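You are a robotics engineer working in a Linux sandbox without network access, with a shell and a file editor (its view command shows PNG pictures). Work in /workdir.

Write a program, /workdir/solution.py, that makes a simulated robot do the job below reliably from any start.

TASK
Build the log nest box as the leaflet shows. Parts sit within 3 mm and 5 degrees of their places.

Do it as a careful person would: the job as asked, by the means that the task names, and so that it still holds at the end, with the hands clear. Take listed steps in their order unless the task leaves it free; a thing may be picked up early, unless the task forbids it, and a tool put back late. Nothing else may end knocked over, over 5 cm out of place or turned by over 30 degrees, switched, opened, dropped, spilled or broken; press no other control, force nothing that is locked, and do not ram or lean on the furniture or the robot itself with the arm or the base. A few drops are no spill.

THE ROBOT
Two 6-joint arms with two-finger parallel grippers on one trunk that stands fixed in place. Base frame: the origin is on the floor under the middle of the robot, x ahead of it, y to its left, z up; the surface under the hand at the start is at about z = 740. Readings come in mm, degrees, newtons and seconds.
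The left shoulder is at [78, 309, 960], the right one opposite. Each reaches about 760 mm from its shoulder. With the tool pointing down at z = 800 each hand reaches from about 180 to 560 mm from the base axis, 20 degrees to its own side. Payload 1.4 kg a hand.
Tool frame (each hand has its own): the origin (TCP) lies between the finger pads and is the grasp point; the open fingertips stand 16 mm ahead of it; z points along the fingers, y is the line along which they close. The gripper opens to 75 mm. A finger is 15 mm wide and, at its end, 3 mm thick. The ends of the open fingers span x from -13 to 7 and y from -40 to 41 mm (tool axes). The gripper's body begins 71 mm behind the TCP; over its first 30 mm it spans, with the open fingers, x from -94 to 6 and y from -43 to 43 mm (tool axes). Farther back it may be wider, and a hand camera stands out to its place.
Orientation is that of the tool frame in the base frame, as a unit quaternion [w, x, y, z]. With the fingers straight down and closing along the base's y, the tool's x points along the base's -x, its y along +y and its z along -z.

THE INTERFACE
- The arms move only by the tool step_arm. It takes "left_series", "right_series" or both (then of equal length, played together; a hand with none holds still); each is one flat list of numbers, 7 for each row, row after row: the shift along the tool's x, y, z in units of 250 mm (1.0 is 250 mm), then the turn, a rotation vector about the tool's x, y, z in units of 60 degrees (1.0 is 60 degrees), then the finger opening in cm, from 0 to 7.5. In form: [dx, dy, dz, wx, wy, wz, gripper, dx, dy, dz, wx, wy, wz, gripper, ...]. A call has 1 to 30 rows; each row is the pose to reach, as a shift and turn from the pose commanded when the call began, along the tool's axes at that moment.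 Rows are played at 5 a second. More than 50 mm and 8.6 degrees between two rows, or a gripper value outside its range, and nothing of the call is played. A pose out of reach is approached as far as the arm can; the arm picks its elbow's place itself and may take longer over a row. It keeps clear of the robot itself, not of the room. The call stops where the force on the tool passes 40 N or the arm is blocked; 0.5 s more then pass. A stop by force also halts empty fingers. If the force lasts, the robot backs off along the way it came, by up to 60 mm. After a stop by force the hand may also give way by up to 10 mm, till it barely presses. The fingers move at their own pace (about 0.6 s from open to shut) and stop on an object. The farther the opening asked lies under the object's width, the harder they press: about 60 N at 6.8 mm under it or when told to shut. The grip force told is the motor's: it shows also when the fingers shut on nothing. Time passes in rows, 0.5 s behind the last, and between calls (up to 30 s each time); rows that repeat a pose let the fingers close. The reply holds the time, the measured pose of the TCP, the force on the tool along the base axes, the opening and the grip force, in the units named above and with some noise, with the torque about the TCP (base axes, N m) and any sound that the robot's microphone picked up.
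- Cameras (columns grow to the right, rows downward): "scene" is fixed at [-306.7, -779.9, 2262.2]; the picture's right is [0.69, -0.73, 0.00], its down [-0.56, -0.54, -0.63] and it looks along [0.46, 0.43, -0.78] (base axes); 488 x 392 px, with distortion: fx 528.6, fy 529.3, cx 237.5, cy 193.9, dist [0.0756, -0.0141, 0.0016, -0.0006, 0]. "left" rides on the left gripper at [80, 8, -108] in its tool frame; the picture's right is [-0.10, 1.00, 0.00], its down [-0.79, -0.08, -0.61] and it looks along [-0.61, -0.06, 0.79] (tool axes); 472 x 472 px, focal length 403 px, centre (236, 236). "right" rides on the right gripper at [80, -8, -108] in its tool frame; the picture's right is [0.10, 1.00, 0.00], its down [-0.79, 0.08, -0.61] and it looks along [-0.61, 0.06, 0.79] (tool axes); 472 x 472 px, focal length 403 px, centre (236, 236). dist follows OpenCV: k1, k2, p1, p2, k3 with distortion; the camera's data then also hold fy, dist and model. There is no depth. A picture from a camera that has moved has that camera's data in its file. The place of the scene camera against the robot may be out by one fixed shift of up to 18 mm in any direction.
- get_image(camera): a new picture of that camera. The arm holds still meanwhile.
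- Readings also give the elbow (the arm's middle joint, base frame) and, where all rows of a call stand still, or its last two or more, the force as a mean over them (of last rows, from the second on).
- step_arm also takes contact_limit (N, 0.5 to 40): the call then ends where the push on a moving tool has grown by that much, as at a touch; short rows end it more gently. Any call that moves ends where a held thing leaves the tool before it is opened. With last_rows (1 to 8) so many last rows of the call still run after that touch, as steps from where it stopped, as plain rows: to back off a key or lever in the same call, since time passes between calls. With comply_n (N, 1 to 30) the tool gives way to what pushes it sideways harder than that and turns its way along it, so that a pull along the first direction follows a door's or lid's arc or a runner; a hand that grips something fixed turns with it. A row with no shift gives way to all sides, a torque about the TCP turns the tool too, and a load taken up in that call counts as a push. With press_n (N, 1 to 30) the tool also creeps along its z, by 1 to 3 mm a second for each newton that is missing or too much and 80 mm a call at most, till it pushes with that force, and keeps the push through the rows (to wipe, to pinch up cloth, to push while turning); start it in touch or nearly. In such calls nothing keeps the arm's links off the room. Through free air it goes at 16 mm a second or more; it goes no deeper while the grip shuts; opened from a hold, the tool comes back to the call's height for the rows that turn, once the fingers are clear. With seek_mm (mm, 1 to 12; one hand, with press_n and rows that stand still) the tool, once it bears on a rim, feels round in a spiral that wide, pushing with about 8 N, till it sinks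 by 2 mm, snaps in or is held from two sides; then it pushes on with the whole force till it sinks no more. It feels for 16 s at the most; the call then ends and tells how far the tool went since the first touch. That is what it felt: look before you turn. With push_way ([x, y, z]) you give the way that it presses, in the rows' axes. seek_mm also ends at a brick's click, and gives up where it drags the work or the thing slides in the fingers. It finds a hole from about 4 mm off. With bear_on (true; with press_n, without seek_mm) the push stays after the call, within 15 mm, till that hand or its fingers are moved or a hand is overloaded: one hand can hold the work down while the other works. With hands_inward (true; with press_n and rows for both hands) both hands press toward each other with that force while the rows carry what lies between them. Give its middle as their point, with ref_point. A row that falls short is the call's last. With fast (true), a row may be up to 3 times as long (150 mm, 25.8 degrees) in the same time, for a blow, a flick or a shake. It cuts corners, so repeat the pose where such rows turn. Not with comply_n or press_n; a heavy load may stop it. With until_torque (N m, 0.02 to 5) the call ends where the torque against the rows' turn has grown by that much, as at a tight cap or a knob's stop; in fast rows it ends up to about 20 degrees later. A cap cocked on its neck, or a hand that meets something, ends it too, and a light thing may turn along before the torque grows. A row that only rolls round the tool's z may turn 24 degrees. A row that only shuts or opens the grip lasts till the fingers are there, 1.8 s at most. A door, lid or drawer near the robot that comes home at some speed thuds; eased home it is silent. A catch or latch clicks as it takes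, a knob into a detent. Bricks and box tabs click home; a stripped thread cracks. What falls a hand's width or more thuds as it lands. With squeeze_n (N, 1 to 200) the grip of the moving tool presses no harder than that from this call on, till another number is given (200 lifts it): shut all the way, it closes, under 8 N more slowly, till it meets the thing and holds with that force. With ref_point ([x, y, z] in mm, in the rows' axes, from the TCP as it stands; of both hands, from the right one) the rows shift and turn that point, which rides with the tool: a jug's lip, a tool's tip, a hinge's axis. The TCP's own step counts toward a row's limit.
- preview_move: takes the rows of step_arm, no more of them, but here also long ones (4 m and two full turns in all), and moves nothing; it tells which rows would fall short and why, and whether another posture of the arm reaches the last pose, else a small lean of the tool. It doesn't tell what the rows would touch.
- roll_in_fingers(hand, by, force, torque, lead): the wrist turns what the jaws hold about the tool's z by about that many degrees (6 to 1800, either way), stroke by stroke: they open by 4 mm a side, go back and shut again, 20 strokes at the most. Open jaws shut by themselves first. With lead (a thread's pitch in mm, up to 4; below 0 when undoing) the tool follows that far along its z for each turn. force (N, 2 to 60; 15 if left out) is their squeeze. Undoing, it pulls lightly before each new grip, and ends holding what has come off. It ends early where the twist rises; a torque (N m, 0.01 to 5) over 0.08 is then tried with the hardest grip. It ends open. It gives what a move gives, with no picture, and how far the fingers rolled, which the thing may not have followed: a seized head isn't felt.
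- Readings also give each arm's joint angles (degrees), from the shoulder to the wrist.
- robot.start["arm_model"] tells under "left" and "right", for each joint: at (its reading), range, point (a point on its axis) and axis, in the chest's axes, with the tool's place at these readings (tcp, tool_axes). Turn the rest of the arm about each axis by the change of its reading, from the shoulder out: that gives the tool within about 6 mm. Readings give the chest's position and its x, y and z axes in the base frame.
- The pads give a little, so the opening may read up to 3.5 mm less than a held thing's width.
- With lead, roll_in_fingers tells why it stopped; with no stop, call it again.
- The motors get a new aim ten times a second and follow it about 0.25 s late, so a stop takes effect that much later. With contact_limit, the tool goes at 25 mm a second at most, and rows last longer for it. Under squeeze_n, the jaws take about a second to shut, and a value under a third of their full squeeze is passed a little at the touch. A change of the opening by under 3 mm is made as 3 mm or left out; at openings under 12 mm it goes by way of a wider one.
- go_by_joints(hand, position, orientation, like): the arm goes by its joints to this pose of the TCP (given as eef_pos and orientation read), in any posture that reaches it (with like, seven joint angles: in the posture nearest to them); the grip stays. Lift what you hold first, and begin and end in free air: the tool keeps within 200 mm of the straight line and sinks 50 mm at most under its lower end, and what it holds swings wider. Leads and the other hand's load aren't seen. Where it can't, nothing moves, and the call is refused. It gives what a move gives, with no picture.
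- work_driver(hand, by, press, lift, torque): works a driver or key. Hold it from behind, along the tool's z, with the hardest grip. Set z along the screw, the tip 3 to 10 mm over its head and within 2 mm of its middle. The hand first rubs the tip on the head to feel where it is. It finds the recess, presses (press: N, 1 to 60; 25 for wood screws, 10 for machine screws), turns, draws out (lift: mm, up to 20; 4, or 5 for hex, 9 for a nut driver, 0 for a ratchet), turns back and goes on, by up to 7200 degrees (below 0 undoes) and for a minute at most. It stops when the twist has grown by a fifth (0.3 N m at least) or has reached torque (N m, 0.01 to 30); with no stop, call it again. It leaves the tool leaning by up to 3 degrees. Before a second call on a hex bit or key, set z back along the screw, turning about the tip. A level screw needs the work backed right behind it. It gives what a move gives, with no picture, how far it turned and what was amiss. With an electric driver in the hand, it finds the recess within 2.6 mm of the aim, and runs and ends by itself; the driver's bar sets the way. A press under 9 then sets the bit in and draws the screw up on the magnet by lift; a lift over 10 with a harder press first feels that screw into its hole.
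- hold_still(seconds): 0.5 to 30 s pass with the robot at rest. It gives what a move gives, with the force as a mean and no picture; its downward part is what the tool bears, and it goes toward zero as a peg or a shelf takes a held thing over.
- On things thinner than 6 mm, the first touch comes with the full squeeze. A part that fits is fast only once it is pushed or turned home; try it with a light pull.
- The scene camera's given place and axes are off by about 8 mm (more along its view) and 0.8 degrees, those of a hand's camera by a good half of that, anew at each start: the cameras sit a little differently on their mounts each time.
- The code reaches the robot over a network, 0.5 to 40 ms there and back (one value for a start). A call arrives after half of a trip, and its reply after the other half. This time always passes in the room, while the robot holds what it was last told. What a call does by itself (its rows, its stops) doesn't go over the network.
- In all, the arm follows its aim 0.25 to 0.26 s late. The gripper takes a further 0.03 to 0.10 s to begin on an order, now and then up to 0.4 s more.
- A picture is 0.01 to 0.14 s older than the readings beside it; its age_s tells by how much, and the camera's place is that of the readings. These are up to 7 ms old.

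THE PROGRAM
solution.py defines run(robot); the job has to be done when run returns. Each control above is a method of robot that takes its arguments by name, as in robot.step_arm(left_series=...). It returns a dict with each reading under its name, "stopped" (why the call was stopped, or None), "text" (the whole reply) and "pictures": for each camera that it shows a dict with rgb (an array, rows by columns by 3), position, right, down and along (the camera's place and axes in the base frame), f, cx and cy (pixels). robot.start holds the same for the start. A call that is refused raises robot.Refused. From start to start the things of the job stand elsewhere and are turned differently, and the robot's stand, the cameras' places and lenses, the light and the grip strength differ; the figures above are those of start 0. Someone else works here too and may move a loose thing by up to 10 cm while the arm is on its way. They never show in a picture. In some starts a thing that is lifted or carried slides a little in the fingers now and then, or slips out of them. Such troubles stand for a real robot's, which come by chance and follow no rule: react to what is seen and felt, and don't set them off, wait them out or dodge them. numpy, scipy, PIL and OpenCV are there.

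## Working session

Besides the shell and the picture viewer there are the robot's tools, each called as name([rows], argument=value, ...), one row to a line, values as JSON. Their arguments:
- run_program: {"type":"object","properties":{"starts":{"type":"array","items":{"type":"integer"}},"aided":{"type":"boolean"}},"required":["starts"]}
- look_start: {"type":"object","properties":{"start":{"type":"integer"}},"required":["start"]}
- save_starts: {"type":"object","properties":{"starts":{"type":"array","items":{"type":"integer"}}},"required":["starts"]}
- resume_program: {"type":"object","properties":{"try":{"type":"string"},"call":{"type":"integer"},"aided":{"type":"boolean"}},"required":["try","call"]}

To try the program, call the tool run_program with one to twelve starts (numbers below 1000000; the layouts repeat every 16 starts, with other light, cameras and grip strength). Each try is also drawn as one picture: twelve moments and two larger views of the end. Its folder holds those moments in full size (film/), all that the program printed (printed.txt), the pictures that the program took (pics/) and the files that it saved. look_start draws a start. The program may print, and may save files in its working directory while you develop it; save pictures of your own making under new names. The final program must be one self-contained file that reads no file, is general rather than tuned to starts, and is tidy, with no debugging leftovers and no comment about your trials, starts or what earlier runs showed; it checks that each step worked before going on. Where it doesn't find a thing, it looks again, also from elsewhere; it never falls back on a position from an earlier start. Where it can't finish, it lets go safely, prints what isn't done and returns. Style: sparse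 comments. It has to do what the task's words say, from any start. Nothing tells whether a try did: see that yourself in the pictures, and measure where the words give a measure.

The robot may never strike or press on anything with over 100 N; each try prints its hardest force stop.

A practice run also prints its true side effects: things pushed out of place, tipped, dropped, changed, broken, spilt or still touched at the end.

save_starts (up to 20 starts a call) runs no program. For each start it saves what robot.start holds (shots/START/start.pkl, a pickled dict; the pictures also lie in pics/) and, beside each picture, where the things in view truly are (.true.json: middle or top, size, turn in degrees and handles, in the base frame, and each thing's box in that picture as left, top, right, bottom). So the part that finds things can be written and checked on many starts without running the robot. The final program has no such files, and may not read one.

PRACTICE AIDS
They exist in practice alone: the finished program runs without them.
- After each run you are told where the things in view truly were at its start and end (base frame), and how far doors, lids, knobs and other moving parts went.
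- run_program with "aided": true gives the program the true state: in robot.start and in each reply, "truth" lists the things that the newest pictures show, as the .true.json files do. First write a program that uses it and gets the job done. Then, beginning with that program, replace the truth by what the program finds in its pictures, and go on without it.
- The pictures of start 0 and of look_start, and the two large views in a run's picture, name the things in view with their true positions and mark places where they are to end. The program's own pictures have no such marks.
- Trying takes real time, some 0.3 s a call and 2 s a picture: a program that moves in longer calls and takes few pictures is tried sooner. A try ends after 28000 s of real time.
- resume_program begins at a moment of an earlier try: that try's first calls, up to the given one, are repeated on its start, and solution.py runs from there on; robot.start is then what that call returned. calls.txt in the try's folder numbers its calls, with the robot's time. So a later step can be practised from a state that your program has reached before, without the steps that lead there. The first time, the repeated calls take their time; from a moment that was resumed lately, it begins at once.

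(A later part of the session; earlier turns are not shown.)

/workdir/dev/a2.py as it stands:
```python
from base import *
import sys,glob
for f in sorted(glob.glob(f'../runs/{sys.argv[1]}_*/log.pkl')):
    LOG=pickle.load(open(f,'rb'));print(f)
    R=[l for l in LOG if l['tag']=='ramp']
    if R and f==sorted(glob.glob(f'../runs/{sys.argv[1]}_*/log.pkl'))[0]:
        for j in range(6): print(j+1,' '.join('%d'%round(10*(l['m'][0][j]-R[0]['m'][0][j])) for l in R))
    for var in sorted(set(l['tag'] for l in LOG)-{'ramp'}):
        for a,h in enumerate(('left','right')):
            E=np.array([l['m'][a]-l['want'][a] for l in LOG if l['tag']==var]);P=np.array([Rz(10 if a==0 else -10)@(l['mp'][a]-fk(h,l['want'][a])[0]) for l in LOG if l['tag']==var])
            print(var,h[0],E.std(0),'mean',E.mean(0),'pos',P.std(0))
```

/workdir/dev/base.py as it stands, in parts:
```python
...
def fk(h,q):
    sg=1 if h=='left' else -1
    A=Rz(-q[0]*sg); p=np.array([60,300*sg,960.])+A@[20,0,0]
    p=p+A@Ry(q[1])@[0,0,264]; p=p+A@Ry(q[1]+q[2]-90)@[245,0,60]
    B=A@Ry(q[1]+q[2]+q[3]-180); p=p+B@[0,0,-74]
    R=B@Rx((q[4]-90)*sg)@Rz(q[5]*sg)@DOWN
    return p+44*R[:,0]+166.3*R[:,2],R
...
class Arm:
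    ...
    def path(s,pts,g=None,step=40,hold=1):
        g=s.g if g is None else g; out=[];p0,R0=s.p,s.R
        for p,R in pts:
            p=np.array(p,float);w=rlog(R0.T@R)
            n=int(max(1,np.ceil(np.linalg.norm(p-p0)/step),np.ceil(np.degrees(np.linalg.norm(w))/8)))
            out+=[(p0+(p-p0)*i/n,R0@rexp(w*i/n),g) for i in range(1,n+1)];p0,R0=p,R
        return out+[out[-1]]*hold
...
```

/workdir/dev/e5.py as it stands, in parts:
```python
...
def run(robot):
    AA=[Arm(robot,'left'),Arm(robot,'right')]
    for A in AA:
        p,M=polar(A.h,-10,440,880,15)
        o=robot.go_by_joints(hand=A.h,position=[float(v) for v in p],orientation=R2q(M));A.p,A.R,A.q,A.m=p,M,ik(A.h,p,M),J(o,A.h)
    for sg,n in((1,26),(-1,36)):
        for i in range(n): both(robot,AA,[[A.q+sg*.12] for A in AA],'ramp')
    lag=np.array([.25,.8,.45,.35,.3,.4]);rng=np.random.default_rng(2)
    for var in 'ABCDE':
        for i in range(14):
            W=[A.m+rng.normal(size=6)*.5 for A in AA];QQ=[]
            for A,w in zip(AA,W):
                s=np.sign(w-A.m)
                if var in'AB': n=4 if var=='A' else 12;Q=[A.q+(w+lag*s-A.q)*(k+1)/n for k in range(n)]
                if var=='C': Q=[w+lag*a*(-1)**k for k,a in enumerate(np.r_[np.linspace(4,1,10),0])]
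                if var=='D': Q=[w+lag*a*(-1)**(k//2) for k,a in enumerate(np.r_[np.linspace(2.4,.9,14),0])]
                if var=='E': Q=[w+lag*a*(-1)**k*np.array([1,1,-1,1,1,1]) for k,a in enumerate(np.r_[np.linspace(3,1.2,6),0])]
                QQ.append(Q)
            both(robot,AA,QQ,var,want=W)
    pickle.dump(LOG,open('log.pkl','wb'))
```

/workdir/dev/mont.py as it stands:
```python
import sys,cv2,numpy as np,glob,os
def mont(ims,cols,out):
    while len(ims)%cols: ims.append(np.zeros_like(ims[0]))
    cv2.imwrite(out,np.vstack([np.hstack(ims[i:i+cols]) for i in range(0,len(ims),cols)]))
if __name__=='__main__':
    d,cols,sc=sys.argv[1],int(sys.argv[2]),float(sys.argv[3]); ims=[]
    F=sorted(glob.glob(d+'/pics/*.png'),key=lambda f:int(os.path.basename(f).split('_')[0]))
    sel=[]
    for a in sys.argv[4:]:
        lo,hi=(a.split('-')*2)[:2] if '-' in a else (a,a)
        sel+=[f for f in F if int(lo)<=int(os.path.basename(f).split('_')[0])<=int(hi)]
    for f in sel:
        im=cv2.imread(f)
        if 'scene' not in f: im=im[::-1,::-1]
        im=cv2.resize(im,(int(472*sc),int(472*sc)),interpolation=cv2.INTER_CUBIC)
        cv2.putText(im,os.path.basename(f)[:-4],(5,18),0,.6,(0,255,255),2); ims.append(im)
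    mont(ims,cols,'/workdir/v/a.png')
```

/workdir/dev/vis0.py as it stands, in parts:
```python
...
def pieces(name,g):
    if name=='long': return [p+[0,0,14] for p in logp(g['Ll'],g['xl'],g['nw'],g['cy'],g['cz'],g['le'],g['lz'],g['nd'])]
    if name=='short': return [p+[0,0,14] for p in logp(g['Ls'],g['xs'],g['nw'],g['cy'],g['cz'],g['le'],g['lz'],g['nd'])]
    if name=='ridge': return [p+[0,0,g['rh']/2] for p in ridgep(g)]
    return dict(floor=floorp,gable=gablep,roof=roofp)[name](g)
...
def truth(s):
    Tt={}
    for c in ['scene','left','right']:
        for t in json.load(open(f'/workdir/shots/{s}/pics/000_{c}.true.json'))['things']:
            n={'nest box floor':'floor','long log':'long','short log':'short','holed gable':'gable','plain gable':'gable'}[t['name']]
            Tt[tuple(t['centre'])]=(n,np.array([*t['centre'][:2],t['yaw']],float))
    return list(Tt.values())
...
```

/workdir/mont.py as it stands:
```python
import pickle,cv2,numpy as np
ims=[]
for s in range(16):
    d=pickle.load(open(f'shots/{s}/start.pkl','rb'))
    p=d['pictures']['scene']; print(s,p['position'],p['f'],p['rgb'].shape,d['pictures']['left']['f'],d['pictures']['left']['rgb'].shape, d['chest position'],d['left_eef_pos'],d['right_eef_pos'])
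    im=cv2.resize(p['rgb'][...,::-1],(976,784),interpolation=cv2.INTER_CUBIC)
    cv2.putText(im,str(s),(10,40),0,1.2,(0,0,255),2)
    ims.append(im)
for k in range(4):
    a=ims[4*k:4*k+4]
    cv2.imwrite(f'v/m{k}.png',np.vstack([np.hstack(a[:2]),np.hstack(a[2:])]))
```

run_program(starts=[0,5])

```text
start 0: the program crashed; ended at 110 s after 93 calls; force stops 0; side effects: none; picture: runs/007_start0/film.png
truly, at the start (base frame, mm): nest box floor middle [591.0, 58.0, 755.0], turned 94.0 degrees; long log middle [373.0, 283.0, 754.0], turned -78.0 degrees; long log middle [428.0, 264.0, 754.0], turned -90.0 degrees; short log middle [576.0, -117.0, 754.0], turned -5.0 degrees; short log middle [443.0, -163.0, 754.0], turned -1.0 degrees; long log middle [488.0, 268.0, 754.0], turned -92.0 degrees; long log middle [530.0, 275.0, 754.0], turned -91.0 degrees; short log middle [501.0, -232.0, 754.0], turned -24.0 degrees; short log middle [467.0, -460.0, 754.0], turned 163.0 degrees; long log middle [583.0, 306.0, 754.0], turned -91.0 degrees; long log middle [754.0, 235.0, 754.0], turned 102.0 degrees; short log middle [459.0, -311.0, 754.0], turned 4.0 degrees; short log middle [454.0, -387.0, 754.0], turned 13.0 degrees; long log middle [661.0, 353.0, 754.0], turned -96.0 degrees; long log middle [360.0, 27.0, 754.0], turned -85.0 degrees; holed gable middle [453.0, 433.0, 772.0], turned 28.0 degrees
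truly, at the end (base frame, mm): nest box floor middle [591.0, 58.0, 755.0], turned 94.0 degrees; long log middle [373.0, 283.0, 754.0], turned -78.0 degrees; long log middle [428.0, 264.0, 754.0], turned -90.0 degrees; short log middle [576.0, -117.0, 754.0], turned -5.0 degrees; short log middle [443.0, -163.0, 754.0], turned -1.0 degrees; long log middle [488.0, 268.0, 754.0], turned -92.0 degrees; long log middle [530.0, 275.0, 754.0], turned -91.0 degrees; short log middle [501.0, -232.0, 754.0], turned -24.0 degrees; short log middle [467.0, -460.0, 754.0], turned 163.0 degrees; long log middle [583.0, 306.0, 754.0], turned -91.0 degrees; long log middle [754.0, 235.0, 754.0], turned 102.0 degrees; short log middle [459.0, -311.0, 754.0], turned 4.0 degrees; short log middle [454.0, -387.0, 754.0], turned 13.0 degrees; long log middle [661.0, 353.0, 754.0], turned -96.0 degrees; long log middle [360.0, 27.0, 754.0], turned -85.0 degrees; holed gable middle [453.0, 433.0, 772.0], turned 28.0 degrees
Traceback (most recent call last):
  File "solution.py", line 109, in run
    both(robot,AA,QQ,var,want=W)
    ~~~~^^^^^^^^^^^^^^^^^^^^^^^^
  File "solution.py", line 88, in both
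    o=robot.step_arm(**args)
Refused: row 2 steps farther than a row can; nothing moved

start 5: the program crashed; ended at 107 s after 93 calls; force stops 0; side effects: none; picture: runs/007_start5/film.png
truly, at the start (base frame, mm): nest box floor middle [480.0, 0.0, 755.0], turned -90.0 degrees; long log middle [290.0, 190.0, 754.0], turned -64.0 degrees; long log middle [383.0, 520.0, 754.0], turned -35.0 degrees; short log middle [449.0, -118.0, 754.0], turned 7.0 degrees; short log middle [336.0, -230.0, 754.0], turned 17.0 degrees; long log middle [381.0, 210.0, 754.0], turned -92.0 degrees; long log middle [422.0, 229.0, 754.0], turned -93.0 degrees; short log middle [526.0, -464.0, 754.0], turned 171.0 degrees; short log middle [365.0, -306.0, 754.0], turned 167.0 degrees; long log middle [462.0, 213.0, 754.0], turned 89.0 degrees; long log middle [535.0, 219.0, 754.0], turned -80.0 degrees; short log middle [338.0, -360.0, 754.0], turned 1.0 degrees; short log middle [328.0, -523.0, 754.0], turned 102.0 degrees; long log middle [615.0, 151.0, 754.0], turned -97.0 degrees; long log middle [271.0, -88.0, 754.0], turned -104.0 degrees; holed gable middle [350.0, 384.0, 772.0], turned -24.0 degrees
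truly, at the end (base frame, mm): nest box floor middle [480.0, 0.0, 755.0], turned -90.0 degrees; long log middle [290.0, 190.0, 754.0], turned -64.0 degrees; long log middle [383.0, 520.0, 754.0], turned -35.0 degrees; short log middle [449.0, -118.0, 754.0], turned 7.0 degrees; short log middle [336.0, -230.0, 754.0], turned 17.0 degrees; long log middle [381.0, 210.0, 754.0], turned -92.0 degrees; long log middle [422.0, 229.0, 754.0], turned -93.0 degrees; short log middle [526.0, -464.0, 754.0], turned 171.0 degrees; short log middle [365.0, -306.0, 754.0], turned 167.0 degrees; long log middle [462.0, 213.0, 754.0], turned 89.0 degrees; long log middle [535.0, 219.0, 754.0], turned -80.0 degrees; short log middle [338.0, -360.0, 754.0], turned 1.0 degrees; short log middle [328.0, -523.0, 754.0], turned 102.0 degrees; long log middle [615.0, 151.0, 754.0], turned -97.0 degrees; long log middle [271.0, -88.0, 754.0], turned -104.0 degrees; holed gable middle [350.0, 384.0, 772.0], turned -24.0 degrees
Traceback (most recent call last):
  File "solution.py", line 109, in run
    both(robot,AA,QQ,var,want=W)
    ~~~~^^^^^^^^^^^^^^^^^^^^^^^^
  File "solution.py", line 88, in both
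    o=robot.step_arm(**args)
Refused: row 2 steps farther than a row can; nothing moved
```

```bash
cd /workdir/dev; python3 a2.py 007
```

```text
(no output)
```

```bash
cd /workdir; sed -i 's/np.linspace(4,1,10)/np.linspace(2.2,.9,10)/; s/np.linspace(2.4,.9,14)/np.linspace(1.9,.8,14)/; s/np.linspace(3,1.2,6)/np.linspace(2.2,1.2,6)/' dev/e5.py; cat dev/base.py dev/e5.py > solution.py
```

```text
(no output)
```

run_program(starts=[0], aided=true)

```text
start 0: the program ran to its end; ended at 226 s after 134 calls; force stops 0; side effects: none; picture: runs/008_start0/film.png
truly, at the start (base frame, mm): nest box floor middle [591.0, 58.0, 755.0], turned 94.0 degrees; long log middle [373.0, 283.0, 754.0], turned -78.0 degrees; long log middle [428.0, 264.0, 754.0], turned -90.0 degrees; short log middle [576.0, -117.0, 754.0], turned -5.0 degrees; short log middle [443.0, -163.0, 754.0], turned -1.0 degrees; long log middle [488.0, 268.0, 754.0], turned -92.0 degrees; long log middle [530.0, 275.0, 754.0], turned -91.0 degrees; short log middle [501.0, -232.0, 754.0], turned -24.0 degrees; short log middle [467.0, -460.0, 754.0], turned 163.0 degrees; long log middle [583.0, 306.0, 754.0], turned -91.0 degrees; long log middle [754.0, 235.0, 754.0], turned 102.0 degrees; short log middle [459.0, -311.0, 754.0], turned 4.0 degrees; short log middle [454.0, -387.0, 754.0], turned 13.0 degrees; long log middle [661.0, 353.0, 754.0], turned -96.0 degrees; long log middle [360.0, 27.0, 754.0], turned -85.0 degrees; holed gable middle [453.0, 433.0, 772.0], turned 28.0 degrees
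truly, at the end (base frame, mm): nest box floor middle [591.0, 58.0, 755.0], turned 94.0 degrees; long log middle [373.0, 283.0, 754.0], turned -78.0 degrees; long log middle [428.0, 264.0, 754.0], turned -90.0 degrees; short log middle [576.0, -117.0, 754.0], turned -5.0 degrees; short log middle [443.0, -163.0, 754.0], turned -1.0 degrees; long log middle [488.0, 268.0, 754.0], turned -92.0 degrees; long log middle [530.0, 275.0, 754.0], turned -91.0 degrees; short log middle [501.0, -232.0, 754.0], turned -24.0 degrees; short log middle [467.0, -460.0, 754.0], turned 163.0 degrees; long log middle [583.0, 306.0, 754.0], turned -91.0 degrees; long log middle [754.0, 235.0, 754.0], turned 102.0 degrees; short log middle [459.0, -311.0, 754.0], turned 4.0 degrees; short log middle [454.0, -387.0, 754.0], turned 13.0 degrees; long log middle [661.0, 353.0, 754.0], turned -96.0 degrees; long log middle [360.0, 27.0, 754.0], turned -85.0 degrees; holed gable middle [453.0, 433.0, 772.0], turned 28.0 degrees
```

```bash
cd /workdir/dev; python3 a2.py 008
```

```text
../runs/008_start0/log.pkl
1 0 -1 0 1 2 2 4 4 6 6 7 8 9 11 12 13 14 16 18 18 20 21 21 23 25 26 25 25 25 23 24 23 22 21 21 20 17 16 16 14 14 11 11 9 8 6 7 5 3 3 3 -1 -1 -3 -4 -5 -6 -8 -8 -11 -11 -12
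2 0 1 3 3 5 6 7 8 10 10 11 14 14 16 18 20 19 20 22 22 24 26 26 29 30 30 30 30 30 30 30 30 30 30 30 30 30 30 29 29 29 26 27 27 26 25 24 19 18 18 17 16 15 11 12 11 9 5 6 6 4 4
3 0 -1 -1 0 1 1 2 5 5 9 9 9 9 10 11 11 19 19 21 21 21 23 26 26 26 27 27 27 27 27 25 25 25 22 20 19 18 18 14 12 12 10 9 7 5 5 4 4 1 -1 -1 -1 -1 -3 -5 -5 -6 -8 -8 -12 -12 -14
4 0 1 2 2 4 4 5 5 8 8 9 12 12 13 15 16 16 17 19 19 21 23 23 28 28 28 29 28 28 27 27 23 23 23 23 23 20 19 19 19 16 11 12 12 12 9 10 6 4 6 2 2 1 -2 -2 -4 -4 -8 -8 -8 -11 -10
5 0 -1 0 1 2 3 6 5 8 8 7 9 9 11 13 15 15 18 20 20 21 22 22 23 25 25 27 26 26 25 26 25 25 22 22 22 20 17 18 15 16 14 15 12 11 9 9 8 4 4 5 2 2 -1 -1 -1 -2 -5 -5 -9 -8 -8
6 0 0 1 2 3 5 8 7 8 11 11 10 13 13 16 17 17 20 20 20 24 24 24 26 27 28 30 30 30 30 30 30 29 27 27 27 22 22 22 22 19 19 18 15 15 12 12 12 9 9 9 7 6 2 2 2 -1 -1 -1 -5 -5 -5
A l [0.09 0.15 0.15 0.19 0.15 0.13] mean [ 0.    0.13 -0.07 -0.01  0.   -0.09] pos [0.54 0.54 1.21]
A r [0.11 0.15 0.13 0.19 0.14 0.15] mean [ 0.04  0.1   0.12  0.08 -0.03  0.02] pos [1.03 0.96 1.16]
B l [0.11 0.2  0.3  0.24 0.15 0.1 ] mean [-0.03  0.12  0.04  0.08 -0.01  0.06] pos [1.18 0.79 0.97]
B r [0.07 0.17 0.23 0.2  0.13 0.14] mean [ 0.03  0.1  -0.01  0.14  0.03  0.02] pos [1.27 0.4  1.09]
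C l [0.08 0.1  0.15 0.18 0.11 0.11] mean [ 0.03  0.18  0.04  0.01 -0.03 -0.02] pos [0.46 0.43 0.93]
C r [0.08 0.1  0.18 0.16 0.06 0.07] mean [ 0.05  0.12  0.03  0.1  -0.02  0.06] pos [0.56 0.67 0.74]
D l [0.07 0.08 0.13 0.13 0.07 0.07] mean [0.01 0.28 0.02 0.08 0.01 0.05] pos [0.85 0.51 0.65]
D r [0.1  0.11 0.15 0.15 0.09 0.1 ] mean [ 0.01  0.05  0.22  0.08 -0.01  0.03] pos [0.4  0.74 0.85]
E l [0.1  0.13 0.09 0.13 0.08 0.12] mean [ 0.04  0.17  0.16 -0.11 -0.05  0.02] pos [0.68 0.64 0.93]
E r [0.06 0.07 0.15 0.11 0.08 0.11] mean [ 0.    0.07  0.28 -0.13 -0.02 -0.01] pos [0.82 0.41 0.57]
```

```bash
cd /workdir; mkdir -p src; cat > src/a_geom.py <<'E'
"""Builds the log nest box with two arms, guided by the hand cameras.

Lengths are in mm and angles in degrees. Poses are 4 x 4 matrices.
"""
import itertools

import cv2
import numpy as np
from scipy.spatial import ConvexHull
from scipy.spatial.transform import Rotation

cv2.setNumThreads(1)
RNG = np.random.default_rng(0)
RAD = np.pi / 180
TABLE = 740.0
SIDE = {"left": 1, "right": -1}


# ---------------------------------------------------------------- poses

def pose(rotation=None, position=(0, 0, 0)):
    m = np.eye(4)
    m[:3, 3] = position
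    if rotation is not None:
        m[:3, :3] = rotation
    return m


def shift(x=0.0, y=0.0, z=0.0):
    return pose(None, (x, y, z))


def turn(axis, angle):
    i, j = {"x": (1, 2), "y": (2, 0), "z": (0, 1)}[axis]
    m = np.eye(4)
    m[i, i] = m[j, j] = np.cos(angle * RAD)
    m[j, i] = np.sin(angle * RAD)
    m[i, j] = -m[j, i]
    return m


def inv(m):
    return pose(m[:3, :3].T, -m[:3, :3].T @ m[:3, 3])


def apply(m, points):
    return points @ m[:3, :3].T + m[:3, 3]


def from_twist(t):
    return pose(cv2.Rodrigues(np.asarray(t[3:], float) * RAD)[0], t[:3])


def to_twist(m):
    return np.r_[m[:3, 3], Rotation.from_matrix(m[:3, :3]).as_rotvec() / RAD]


def on_table(x, y, yaw):
    return shift(x, y, TABLE) @ turn("z", yaw)


def heading(m):
    return np.arctan2(m[1, 0], m[0, 0]) / RAD


def wrap(angle, period=360):
    return (angle + period / 2) % period - period / 2


def norm(v):
    return np.linalg.norm(v, axis=-1)


# ---------------------------------------------------------------- arm kinematics

DOWN = np.diag([-1.0, 1, -1, 1])
FOREARM, FOREARM_BEND = np.hypot(245, 60), np.arctan2(60, 245) / RAD
JOINT_MIN = np.array([-100, -40, 24, -84, 15, -113.0])
JOINT_MAX = np.array([100, 112, 160, 85, 165, 113.0])


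def axis_of(side):
    return np.array([60.0, 300 * side, 960])


def chain(side, q):
    """Frames of the six joints and of the tool."""
    j1 = pose(None, axis_of(side)) @ turn("z", -q[0] * side)
    j2 = j1 @ shift(20) @ turn("y", q[1])
    j3 = j2 @ shift(z=264) @ turn("y", q[2] - 90)
    j4 = j3 @ shift(245, 0, 60) @ turn("y", q[3] - 90)
    j5 = j4 @ shift(z=-74) @ turn("x", (q[4] - 90) * side)
    j6 = j5 @ turn("z", q[5] * side)
    return j1, j2, j3, j4, j5, j6, j6 @ DOWN @ shift(44, 0, 166.3)


def forward(side, q):
    return chain(side, q)[6]


def jacobian(side, q):
    """Twist of the tool, in its own axes, per degree of each joint."""
    *joints, tool = chain(side, q)
    axes = np.array([j[:3, k] * s for j, k, s in zip(joints, (2, 1, 1, 1, 0, 2), (-side, 1, 1, 1, side, side))])
    levers = tool[:3, 3] - np.array([j[:3, 3] for j in joints])
    return np.hstack([np.cross(axes, levers) * RAD @ tool[:3, :3], axes @ tool[:3, :3]]).T


def inverse(side, tool):
    """Joint angles for one tool pose or a stack of them; NaN where out of reach."""
    w = tool[..., :3, 3] - 44 * tool[..., :3, 0] - 166.3 * tool[..., :3, 2] - axis_of(side)
    swing = np.arctan2(w[..., 1], w[..., 0])
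    c, s, r = np.cos(swing)[..., None], np.sin(swing)[..., None], tool[..., :3, :3] * [-1, 1, -1]
    out, across = c * r[..., 0, :] + s * r[..., 1, :], c * r[..., 1, :] - s * r[..., 0, :]
    pitch = np.arctan2(out[..., 2], r[..., 2, 2])
    x, z = np.hypot(w[..., 0], w[..., 1]) - 20 + 74 * np.sin(pitch), w[..., 2] + 74 * np.cos(pitch)
    cosine = (x * x + z * z - 264 ** 2 - FOREARM ** 2) / (2 * 264 * FOREARM)
    bend = np.where(np.abs(cosine) < 1, np.arccos(np.clip(cosine, -1, 1)), np.nan)
    q2 = (np.arctan2(x, z) - np.arctan2(FOREARM * np.sin(bend), 264 + FOREARM * cosine)) / RAD
    q3 = bend / RAD + FOREARM_BEND
    return np.stack([-swing * side / RAD, q2, q3, 180 + pitch / RAD - q2 - q3,
                     90 - np.arcsin(np.clip(across[..., 2], -1, 1)) * side / RAD,
                     np.arctan2(across[..., 0], across[..., 1]) * side / RAD], -1)


def joint_room(q):
    """Degrees left to the nearest joint limit; negative where out of reach."""
    return np.nan_to_num(np.minimum(q - JOINT_MIN, JOINT_MAX - q).min(-1), nan=-99)


# ---------------------------------------------------------------- shapes of the parts

BLUE, WOOD, BROWN, RED, GREEN, OTHER = range(6)
LONG_NOTCH, SHORT_NOTCH, NOTCH_WIDTH = 62.5, 52.5, 20.5


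def planes_of(hull):
    return hull.equations[np.unique(hull.equations.round(4) + 0.0, axis=0, return_index=True)[1]]


class Shape:
    """A part as coloured convex pieces: x along it, z up from its underside."""

    def __init__(self, pieces):
        self.pieces, edges = [], []
        for colour, corners in pieces:
            hull = ConvexHull(corners)
            self.pieces.append((colour, corners, planes_of(hull)))
            normal = hull.equations[:, :3]
            for f, neighbours in enumerate(hull.neighbors):
                for k, g in enumerate(neighbours):
                    if g > f and normal[f] @ normal[g] < 0.97:
                        edges.append([*corners[np.delete(hull.simplices[f], k)], normal[f], normal[g]])
        self.edges = np.array(edges)
        hull = ConvexHull(np.vstack([corners for _, corners in pieces]))
        self.corners, self.hull = hull.points[hull.vertices], planes_of(hull)
        self.size = np.ptp(self.corners, axis=0)
        self.centre = np.array([0, 0, self.size[2] / 2])
        length = norm(self.edges[:, 1] - self.edges[:, 0])
        picks = self.edges[RNG.choice(len(length), 150, p=length / length.sum())]
        along = RNG.random((150, 1))
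        skin, outward = picks[:, 0] * along + picks[:, 1] * (1 - along), picks[:, 2] + picks[:, 3]
        outward /= norm(outward)[:, None]
        self.skin = np.vstack([self.corners, skin])
        self.inner = (skin - 3 * outward)[:70]
        depth = [(self.inner @ planes[:, :3].T + planes[:, 3]).max(1) for _, _, planes in self.pieces]
        self.inner_colour = np.array([colour for colour, _ in pieces])[np.argmin(depth, 0)]
        outer = skin + 5 * outward
        self.outer = np.maximum(outer[self.distance(outer) > 2.5][:50], [-999, -999, 0])

    def distance(self, points):
        return (points @ self.hull[:, :3].T + self.hull[:, 3]).max(-1)


def box(xs, ys, zs):
    return np.array(list(itertools.product(xs, ys, zs)), float)


def bar(xs, width, height, chamfer):
    rim = [(width / 2, chamfer), (width / 2 - chamfer, 0), (width / 2, height - chamfer), (width / 2 - chamfer, height)]
    return np.array([(x, s * y, z) for x in xs for s in (-1, 1) for y, z in rim])


def both_ends(*pieces):
    return [piece * [s, 1, 1] for piece in pieces for s in (-1, 1)]


def log_pieces(length, notch):
    a, b = notch - NOTCH_WIDTH / 2, notch + NOTCH_WIDTH / 2
    return [bar((-a, a), 18, 28, 4.1)] + both_ends(bar((b, length / 2), 18, 28, 4.1), box((a, b), (-9, 9), (7, 21)))


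def make_shapes():
    a, b = SHORT_NOTCH - NOTCH_WIDTH / 2, SHORT_NOTCH + NOTCH_WIDTH / 2
    shoulder = np.array([(x, y, z) for x, z in ((8.4, 7), (75, 7), (75, 17.5), (8.4, 64.1)) for y in (-9, 9)], float)
    gable = [box((-a, a), (-9, 9), (0, 7)), box((-8.4, 8.4), (-9, 9), (7, 51.4))]
    gable += both_ends(shoulder, box((b, 75), (-9, 9), (0, 7)))
    ridge = [bar((-52, 52), 15, 17, 4)] + both_ends(bar((73, 87.5), 15, 17, 4), box((52, 73), (-7.5, 7.5), (0, 17)))
    sills = [np.maximum(p - [0, 0, 14], [-999, -999, 0]) + [0, s * LONG_NOTCH, 16]
             for p in log_pieces(150, SHORT_NOTCH) for s in (-1, 1)]
    slope = np.array([(x, y, z) for y, z in ((0, 57.4), (82, 0), (82, 8.5), (0, 65.9)) for x in (-100, 100)], float)
    return {
        "long": Shape([(WOOD, p) for p in log_pieces(175, LONG_NOTCH)]),
        "short": Shape([(WOOD, p) for p in log_pieces(150, SHORT_NOTCH)]),
        "gable": Shape([(WOOD, p) for p in gable]),
        "ridge": Shape([(RED, p) for p in ridge]),
        "floor": Shape([(BROWN, box((-85, 85), (-95, 95), (0, 16)))] + [(WOOD, p) for p in sills]),
        "roof": Shape([(RED, box((-100, 100), (-7, 7), (59.4, 85))), (GREEN, slope), (GREEN, slope * [1, -1, 1])]),
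    }


SHAPES = make_shapes()
KIT = {"floor": 1, "long": 8, "short": 6, "gable": 2, "ridge": 1, "roof": 1}


def resting(kind, fallen):
    """Pose of a part that stands, or lies on its side, at the origin of the table."""
    size = SHAPES[kind].size
    return shift(0, size[2] / 2, size[1] / 2) @ turn("x", 90) if fallen else np.eye(4)


E
cat > dev/c1.py <<'E'
import sys;sys.path.insert(0,'/workdir/src')
from a_geom import *
import pickle
np.set_printoptions(precision=2,suppress=True,linewidth=200)
import base
q=np.array([10,30,70,60,100,40.])
for h in SIDE:
    M=forward(SIDE[h],q);print(np.abs(M[:3,3]-base.fk(h,q)[0]).max(),inverse(SIDE[h],M),np.abs(jacobian(SIDE[h],q)-np.array([to_twist(inv(M)@forward(SIDE[h],q+np.eye(6)[j]*1e-3))*1e3 for j in range(6)]).T).max())
print({k:(len(s.edges),len(s.outer),s.size) for k,s in SHAPES.items()})
from mont import mont
ims=[]
for s in (0,2,5,12):
    LOG=pickle.load(open(f'../runs/006_start{s}/log.pkl','rb'))
    for h in SIDE:
        H=np.zeros((200,200))
        for l in LOG:
            if l['tag']=='survey' and l['h']==h:
                L=np.log(cv2.GaussianBlur(cv2.imdecode(l['png'],1).astype(np.float32),(0,0),.8)+4);u=L[...,0]-L[...,1];v=L[...,2]-L[...,1]
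                H+=np.histogram2d(-v.ravel(),u.ravel(),200,[[-1,1],[-1,1]])[0]
        im=cv2.applyColorMap(cv2.resize((np.log1p(H)*26).clip(0,255).astype(np.uint8),None,fx=2,fy=2),cv2.COLORMAP_JET)
        for k in range(0,400,40): cv2.line(im,(k,0),(k,400),(255,255,255) if k==200 else (90,90,90));cv2.line(im,(0,k),(400,k),(255,255,255) if k==200 else (90,90,90))
        ims.append(im)
mont(ims,4,'../v/a.png')
E
cd dev; python3 c1.py
```

```text
5.684341886080802e-14 [ 10.  30.  70.  60. 100.  40.] 4.7341374435738715e-05
5.684341886080802e-14 [ 10.  30.  70.  60. 100.  40.] 4.7341374435738715e-05
{'long': (96, 50, array([175.,  18.,  28.])), 'short': (96, 50, array([150.,  18.,  28.])), 'gable': (72, 50, array([150. ,  18. ,  64.1])), 'ridge': (96, 50, array([175.,  15.,  17.])), 'floor': (168, 50, array([170., 190.,  30.])), 'roof': (36, 50, array([200., 164.,  85.]))}
```

View /workdir/v/a.png

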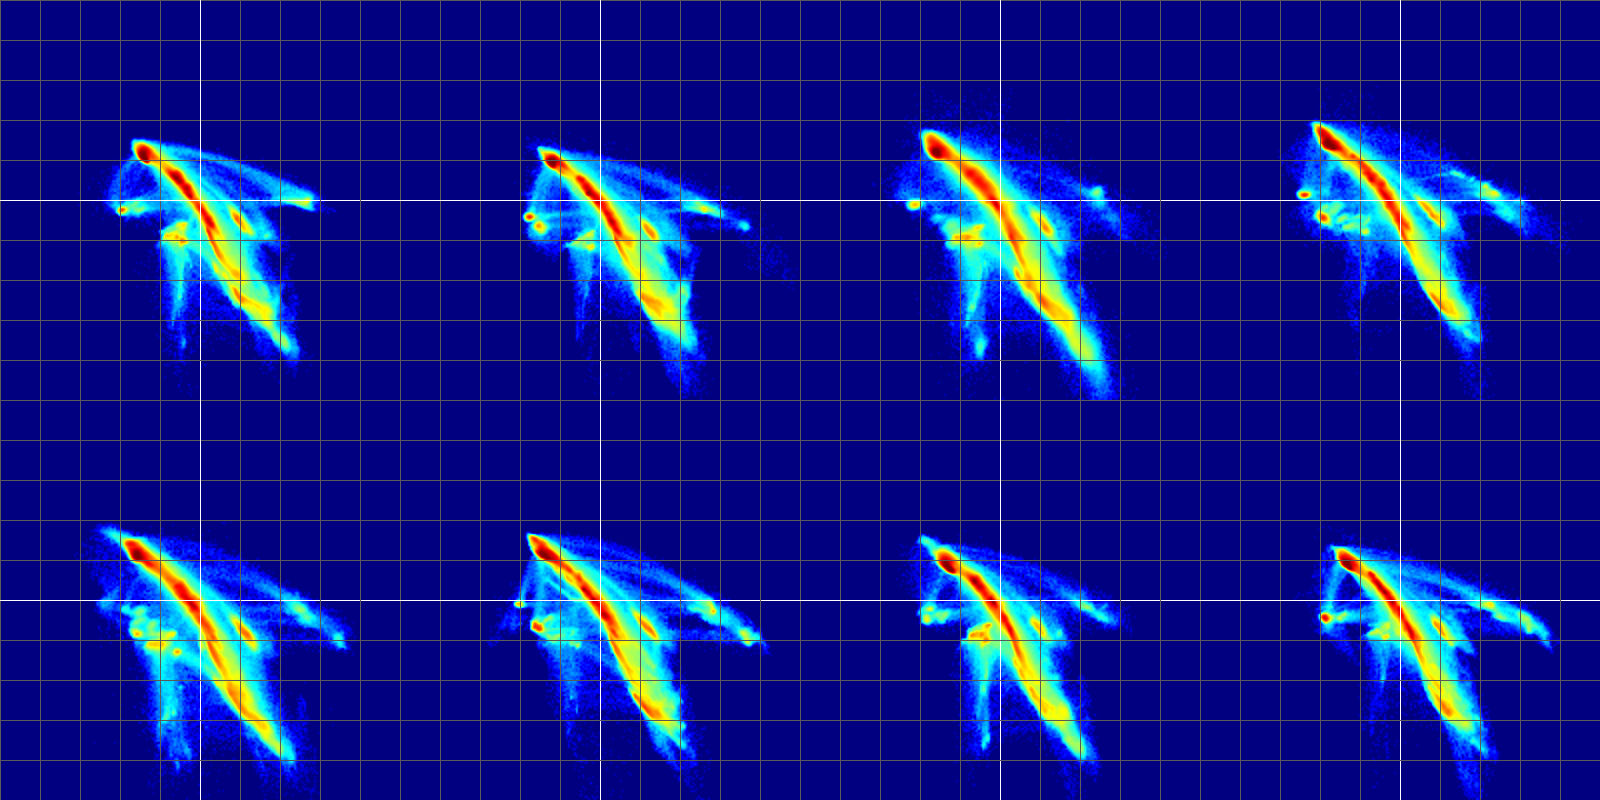

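```bash
cd /workdir; cat > src/b_view.py <<'E'
# ---------------------------------------------------------------- pictures

# Outline of a finger as the hand camera sees it: tool x, y outward from its pad, tool z.
FINGER = np.array([[-56.33, 2.57, -42.78], [-7.82, -0.19, 12.49], [6.19, 0.38, 16.25], [6.33, 2.81, 14.73],
                   [6.55, 7.45, -12.39], [6.76, 24.93, -54.9], [6.92, 24.74, -63.97]])
# How well a pixel's colour (columns) agrees with an expected colour (rows).
AGREEMENT = np.array([[1, 0, 0, 0, 0, 0.5], [0, 1, 0.6, 0.1, 0, 0.4], [0, 0.3, 1, 0.5, 0, 0.4],
                      [0, 0, 0.5, 1, 0, 0.3], [0, 0, 0, 0, 1, 0.4]], np.float32)
CHROMA = np.array([[-0.28, 0.23], [0.1, -0.25], [0.2, -0.1], [0.55, 0], [-0.38, -0.06]])


def chroma_of(rgb):
    level = np.log(np.maximum(rgb, 0) + 4)
    return level[..., [0, 2]] - level[..., 1:2]


class Camera:
    """A hand camera: where it sits on the tool, and its colour cast."""

    def __init__(self, side):
        along, right = np.array([-0.6085, -0.059 * side, 0.7914]), np.array([-0.0965 * side, 0.9953, 0])
        along /= norm(along)
        right -= along * (along @ right)
        right /= norm(right)
        self.side = side
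        self.drawing = pose(np.array([right, np.cross(along, right), along]).T, (80, 7.7 * side, -107.7))
        self.mount = self.drawing
        self.cast_sum, self.cast_weight = np.zeros(2), 1e-3

    def colours(self, rgb):
        chroma = chroma_of(cv2.GaussianBlur(rgb, (0, 0), 0.8))
        offsets = chroma[::4, ::4].reshape(-1, 2) - CHROMA[BLUE]
        near = offsets[norm(offsets - self.cast_sum / self.cast_weight) < 0.14]
        if len(near) > 1500:
            self.cast_sum = self.cast_sum + np.median(near, 0) * len(near)
            self.cast_weight += len(near)
        u, v = np.moveaxis(chroma - self.cast_sum / self.cast_weight, 2, 0)
        hue, strength = np.arctan2(-v, u) / RAD, np.hypot(u, v)
        colour = np.full(u.shape, OTHER, np.uint8)
        colour[(v - u > 0.33) & (v > 0.08)] = BLUE
        colour[(hue > 45) & (hue < 115) & (strength > 0.08)] = WOOD
        colour[(hue > 0) & (hue <= 45) & (strength > 0.1)] = BROWN
        colour[(hue > -30) & (hue <= 16) & (strength > 0.32)] = RED
        colour[(u < -0.17) & (v < 0.07)] = GREEN
        return colour

    def finger_edges(self, view, opening, mount):
        lines = []
        for s in (-1, 1):
            outline = (FINGER + [0, opening / 2, 0]) * [1, s, 1]
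            lines += zip(outline, outline[1:], (22, 4, 1, 8, 16, 2))
        lines.append((*np.array([[10.22, self.side * (opening / 2 + y), -66.35] for y in (-30, 2)]), 12))
        uv, normal = [], []
        for a, b, n in lines:
            uv.append(view.pixels(apply(inv(mount), a + (b - a) * (np.arange(n)[:, None] + 0.5) / n)))
            d = np.diff(view.pixels(apply(inv(mount), np.array([a, b]))), axis=0)[0]
            normal += [np.array([d[1], -d[0]]) / norm(d)] * n
        return np.vstack(uv), np.array(normal)

    def calibrate(self, shots):
        """Find the true mount from the fingers' edges in some (view, opening) pairs."""
        spread, x = np.array([2.2, 2.2, 4.5, 0.46, 0.46, 0.46]), np.zeros(6)
        for stage, reach in enumerate((40, 40, 20, 6, 4, 3, 2)):
            rates, strengths = [], []
            for view, opening in shots:
                def edges(at):
                    return self.finger_edges(view, opening, self.drawing @ from_twist(at * spread))
                uv, normal = edges(x)
                rates.append(np.array([((edges(x + 0.1 * e)[0] - uv) * normal).sum(1) * 10 for e in np.eye(6)]).T)
                level = np.log(view.profiles(uv, normal, reach + 1).clip(0) + 25)
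                strengths.append(norm(level[:, 4:] - level[:, :-4]) * view.contains(uv)[:, None])
            rate, strength = np.vstack(rates), np.vstack(strengths)
            if stage < 3:
                strength, step = cv2.GaussianBlur(np.minimum(strength, 0.35), (17, 1), 4), np.zeros(6)
                for width in (1, 0.4, 0.15):
                    tries = np.vstack([step, step + RNG.normal(size=(3000, 6)) * width])
                    where = np.clip((tries @ rate.T + reach) * 2 + 0.5, 0, 4 * reach).astype(int)
                    score = strength[np.arange(len(rate)), where].sum(1) - 0.05 * ((tries + x) ** 2).sum(1)
                    step = tries[score.argmax()]
            else:
                miss, height = peaks(strength, strength[:, 1:-1].argmax(1) + 1)
                weight = np.clip(height / 0.3, 0, 1) * (height > 0.1) / (1 + (4 * miss / reach) ** 2) / (reach / 2) ** 2
                step = np.linalg.solve(rate.T @ (rate * weight[:, None]) + np.eye(6), rate.T @ (weight * miss) - x)
            x = x + step
        self.mount = self.drawing @ from_twist(x * spread)

    def hidden(self, view, opening):
        """The pixels that the gripper covers."""
        outline = np.vstack([1.5 * FINGER[0] - 0.5 * FINGER[1], FINGER, [7, 25, -75]]) + [0, opening / 2, 0]
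        rack = np.array([[10.2, opening / 2 + y, z] for y, z in ((-39, -66.3), (25, -66.3), (25, -90), (-39, -90))])
        body = np.array([[0, y, z] for y, z in ((-60, -68), (60, -68), (60, -100), (-60, -100))])
        mask = np.zeros(view.rgb.shape[:2], np.uint8)
        for corners in (outline, outline * [1, -1, 1], rack * [1, self.side, 1], body):
            cv2.fillPoly(mask, [view.pixels(apply(inv(self.mount), corners)).round().astype(np.int32)], 1)
        return grow(mask, 4)


def grow(mask, radius):
    return cv2.dilate(mask.astype(np.uint8), np.ones((2 * radius + 1,) * 2, np.uint8)) > 0


def peaks(strength, index):
    """Offset from the middle, in pixels, and height of one peak in each row of half-pixel steps."""
    rows = np.arange(len(index))
    a, b, c = (strength[rows, index + k] for k in (-1, 0, 1))
    fraction = np.clip(0.5 * (a - c) / (a - 2 * b + c - 1e-9), -1, 1)
    return (index + fraction - (strength.shape[1] - 1) / 2) / 2, b


class Edges:
    """Points on visible edges: their body, place on it, pixel, normal, and the colours on both sides."""

    def __init__(self, **fields):
        self.__dict__.update(fields)

    def __getitem__(self, which):
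        return Edges(**{name: values[which] for name, values in vars(self).items()})

    def __len__(self):
        return len(self.body)


class View:
    """One picture. Bodies are given to it as (shape, pose in the camera's frame) pairs."""

    def __init__(self, picture, camera, opening):
        self.rgb = picture["rgb"].astype(np.float32)
        self.focal, self.middle = picture["f"], np.array([picture["cx"], picture["cy"]]) - 0.5
        self.last = np.array(self.rgb.shape[1::-1]) - 1
        self.colour = camera.colours(self.rgb)
        self.hidden = camera.hidden(self, opening)
        self.hidden[[0, -1]] = self.hidden[:, [0, -1]] = True
        self.maps = {}

    def pixels(self, points):
        return points[..., :2] / np.maximum(points[..., 2:], 1) * self.focal + self.middle

    def rays(self, uv):
        return np.c_[(uv - self.middle) / self.focal, np.ones(len(uv))]

    def contains(self, uv):
        return ((uv > 4) & (uv < self.last - 4)).all(-1)

    def lookup(self, image, uv):
        index = np.clip(uv + 0.5, 0, self.last).astype(int)
        return image[index[..., 1], index[..., 0]]

    def shows(self, uv):
        return self.contains(uv) & ~self.lookup(self.hidden, uv)

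    def outline(self, bodies):
        mask = np.zeros(self.colour.shape, np.uint8)
        for shape, m in bodies:
            for _, corners, _ in shape.pieces:
                points = apply(m, corners)
                if points[:, 2].min() > 1:
                    cv2.fillConvexPoly(mask, cv2.convexHull(self.pixels(points).round().astype(np.int32)), 1)
        return mask > 0

    def cast(self, uv, bodies):
        """Depth, body, colour and surface normal that each pixel should show."""
        rays, n = self.rays(uv), len(uv)
        depth, owner, colour, normal = np.full(n, 1e5), np.full(n, -1), np.full(n, BLUE), np.zeros((n, 3))

        def within(corners, among):
            box_uv, u, v = self.pixels(corners), uv[among, 0], uv[among, 1]
            (u0, v0), (u1, v1) = box_uv.min(0), box_uv.max(0)
            return among[(u >= u0) & (u <= u1) & (v >= v0) & (v <= v1)]

        for b, (shape, m) in enumerate(bodies):
            near = within(apply(m, shape.corners), np.arange(n))
            for piece_colour, corners, planes in shape.pieces if len(near) else ():
                i = within(apply(m, corners), near)
                facing = planes[:, :3] @ m[:3, :3].T
                slope = facing @ rays[i].T
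                t = (facing @ m[:3, 3] - planes[:, 3])[:, None] / (slope + 1e-12)
                entries = np.where(slope < 0, t, -1e9)
                entry = entries.max(0)
                hit = (entry < np.where(slope < 0, 1e9, t).min(0)) & (entry > 0) & (entry < depth[i])
                j = i[hit]
                depth[j], owner[j], colour[j], normal[j] = entry[hit], b, piece_colour, facing[entries[:, hit].argmax(0)]
        return depth, owner, colour, normal

    def edges(self, bodies, which, step=5.0):
        body, local, ends = [], [], []
        for b in which:
            shape, m = bodies[b]
            seen = ((inv(m)[:3, 3] - shape.edges[:, :1]) * shape.edges[:, 2:]).sum(2).max(1) > 0
            body += [b] * seen.sum()
            local.append(shape.edges[seen, :2])
            ends.append(apply(m, local[-1]))
        body, local, ends = np.array(body, int), np.vstack(local), np.vstack(ends)
        run = np.diff(self.pixels(ends), axis=1)[:, 0]
        length = np.minimum(norm(run), 500) * (ends[..., 2].min(1) > 15)
        step = max(step, length.sum() / 9000)
        count = np.where(length > 4, np.maximum(length / step, 1), 0).astype(int)
        e = np.repeat(np.arange(len(count)), count)
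        t = ((np.arange(len(e)) - np.repeat(np.cumsum(count) - count, count) + 0.5) / count[e])[:, None]
        points = ends[e, 0] * (1 - t) + ends[e, 1] * t
        found = Edges(body=body[e], local=local[e, 0] * (1 - t) + local[e, 1] * t, points=points, uv=self.pixels(points),
                      normal=run[e, ::-1] * [-1, 1] / norm(run[e])[:, None],
                      lengthwise=np.abs(local[e, 0, 0] - local[e, 1, 0]) > 1)
        found = found[self.shows(found.uv)]
        sides = np.array([-1, 1])[:, None, None] * found.normal
        depth, owner, _, facing = self.cast((found.uv + 0.3 * sides).reshape(-1, 2), bodies)
        behind, owner, facing = depth.reshape(2, -1) - found.points[:, 2], owner.reshape(2, -1), facing.reshape(2, -1, 3)
        crease = (owner[0] != owner[1]) | ((facing[0] * facing[1]).sum(1) < 0.9) | (behind.max(0) > 3)
        found = found[((np.abs(behind) < 1.5) & (owner == found.body)).any(0) & (behind > -1.5).all(0) & crease]
        sides = np.array([-1, 1])[:, None, None] * found.normal
        _, owner, colour, _ = self.cast((found.uv + 2.5 * sides).reshape(-1, 2), bodies)
        found.owner, found.colour = owner.reshape(2, -1).T, colour.reshape(2, -1).T
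        found.border = found.colour[:, 0] != found.colour[:, 1]
        return found

    def motion(self, points, frame):
        """Pixel motion of points per unit of twist in a frame, both given in the camera's frame."""
        z = points[:, 2]
        rate = np.zeros((len(z), 2, 3))
        rate[:, 0, 0] = rate[:, 1, 1] = 1
        rate[:, :, 2] = -points[:, :2] / z[:, None]
        rate = rate @ frame[:3, :3] * (self.focal / z)[:, None, None]
        return np.concatenate([rate, np.cross(apply(inv(frame), points)[:, None], rate) * RAD], 2)

    def profiles(self, uv, normal, reach):
        offsets, total = np.arange(-reach, reach + 0.01, 0.5)[None, :, None], 0
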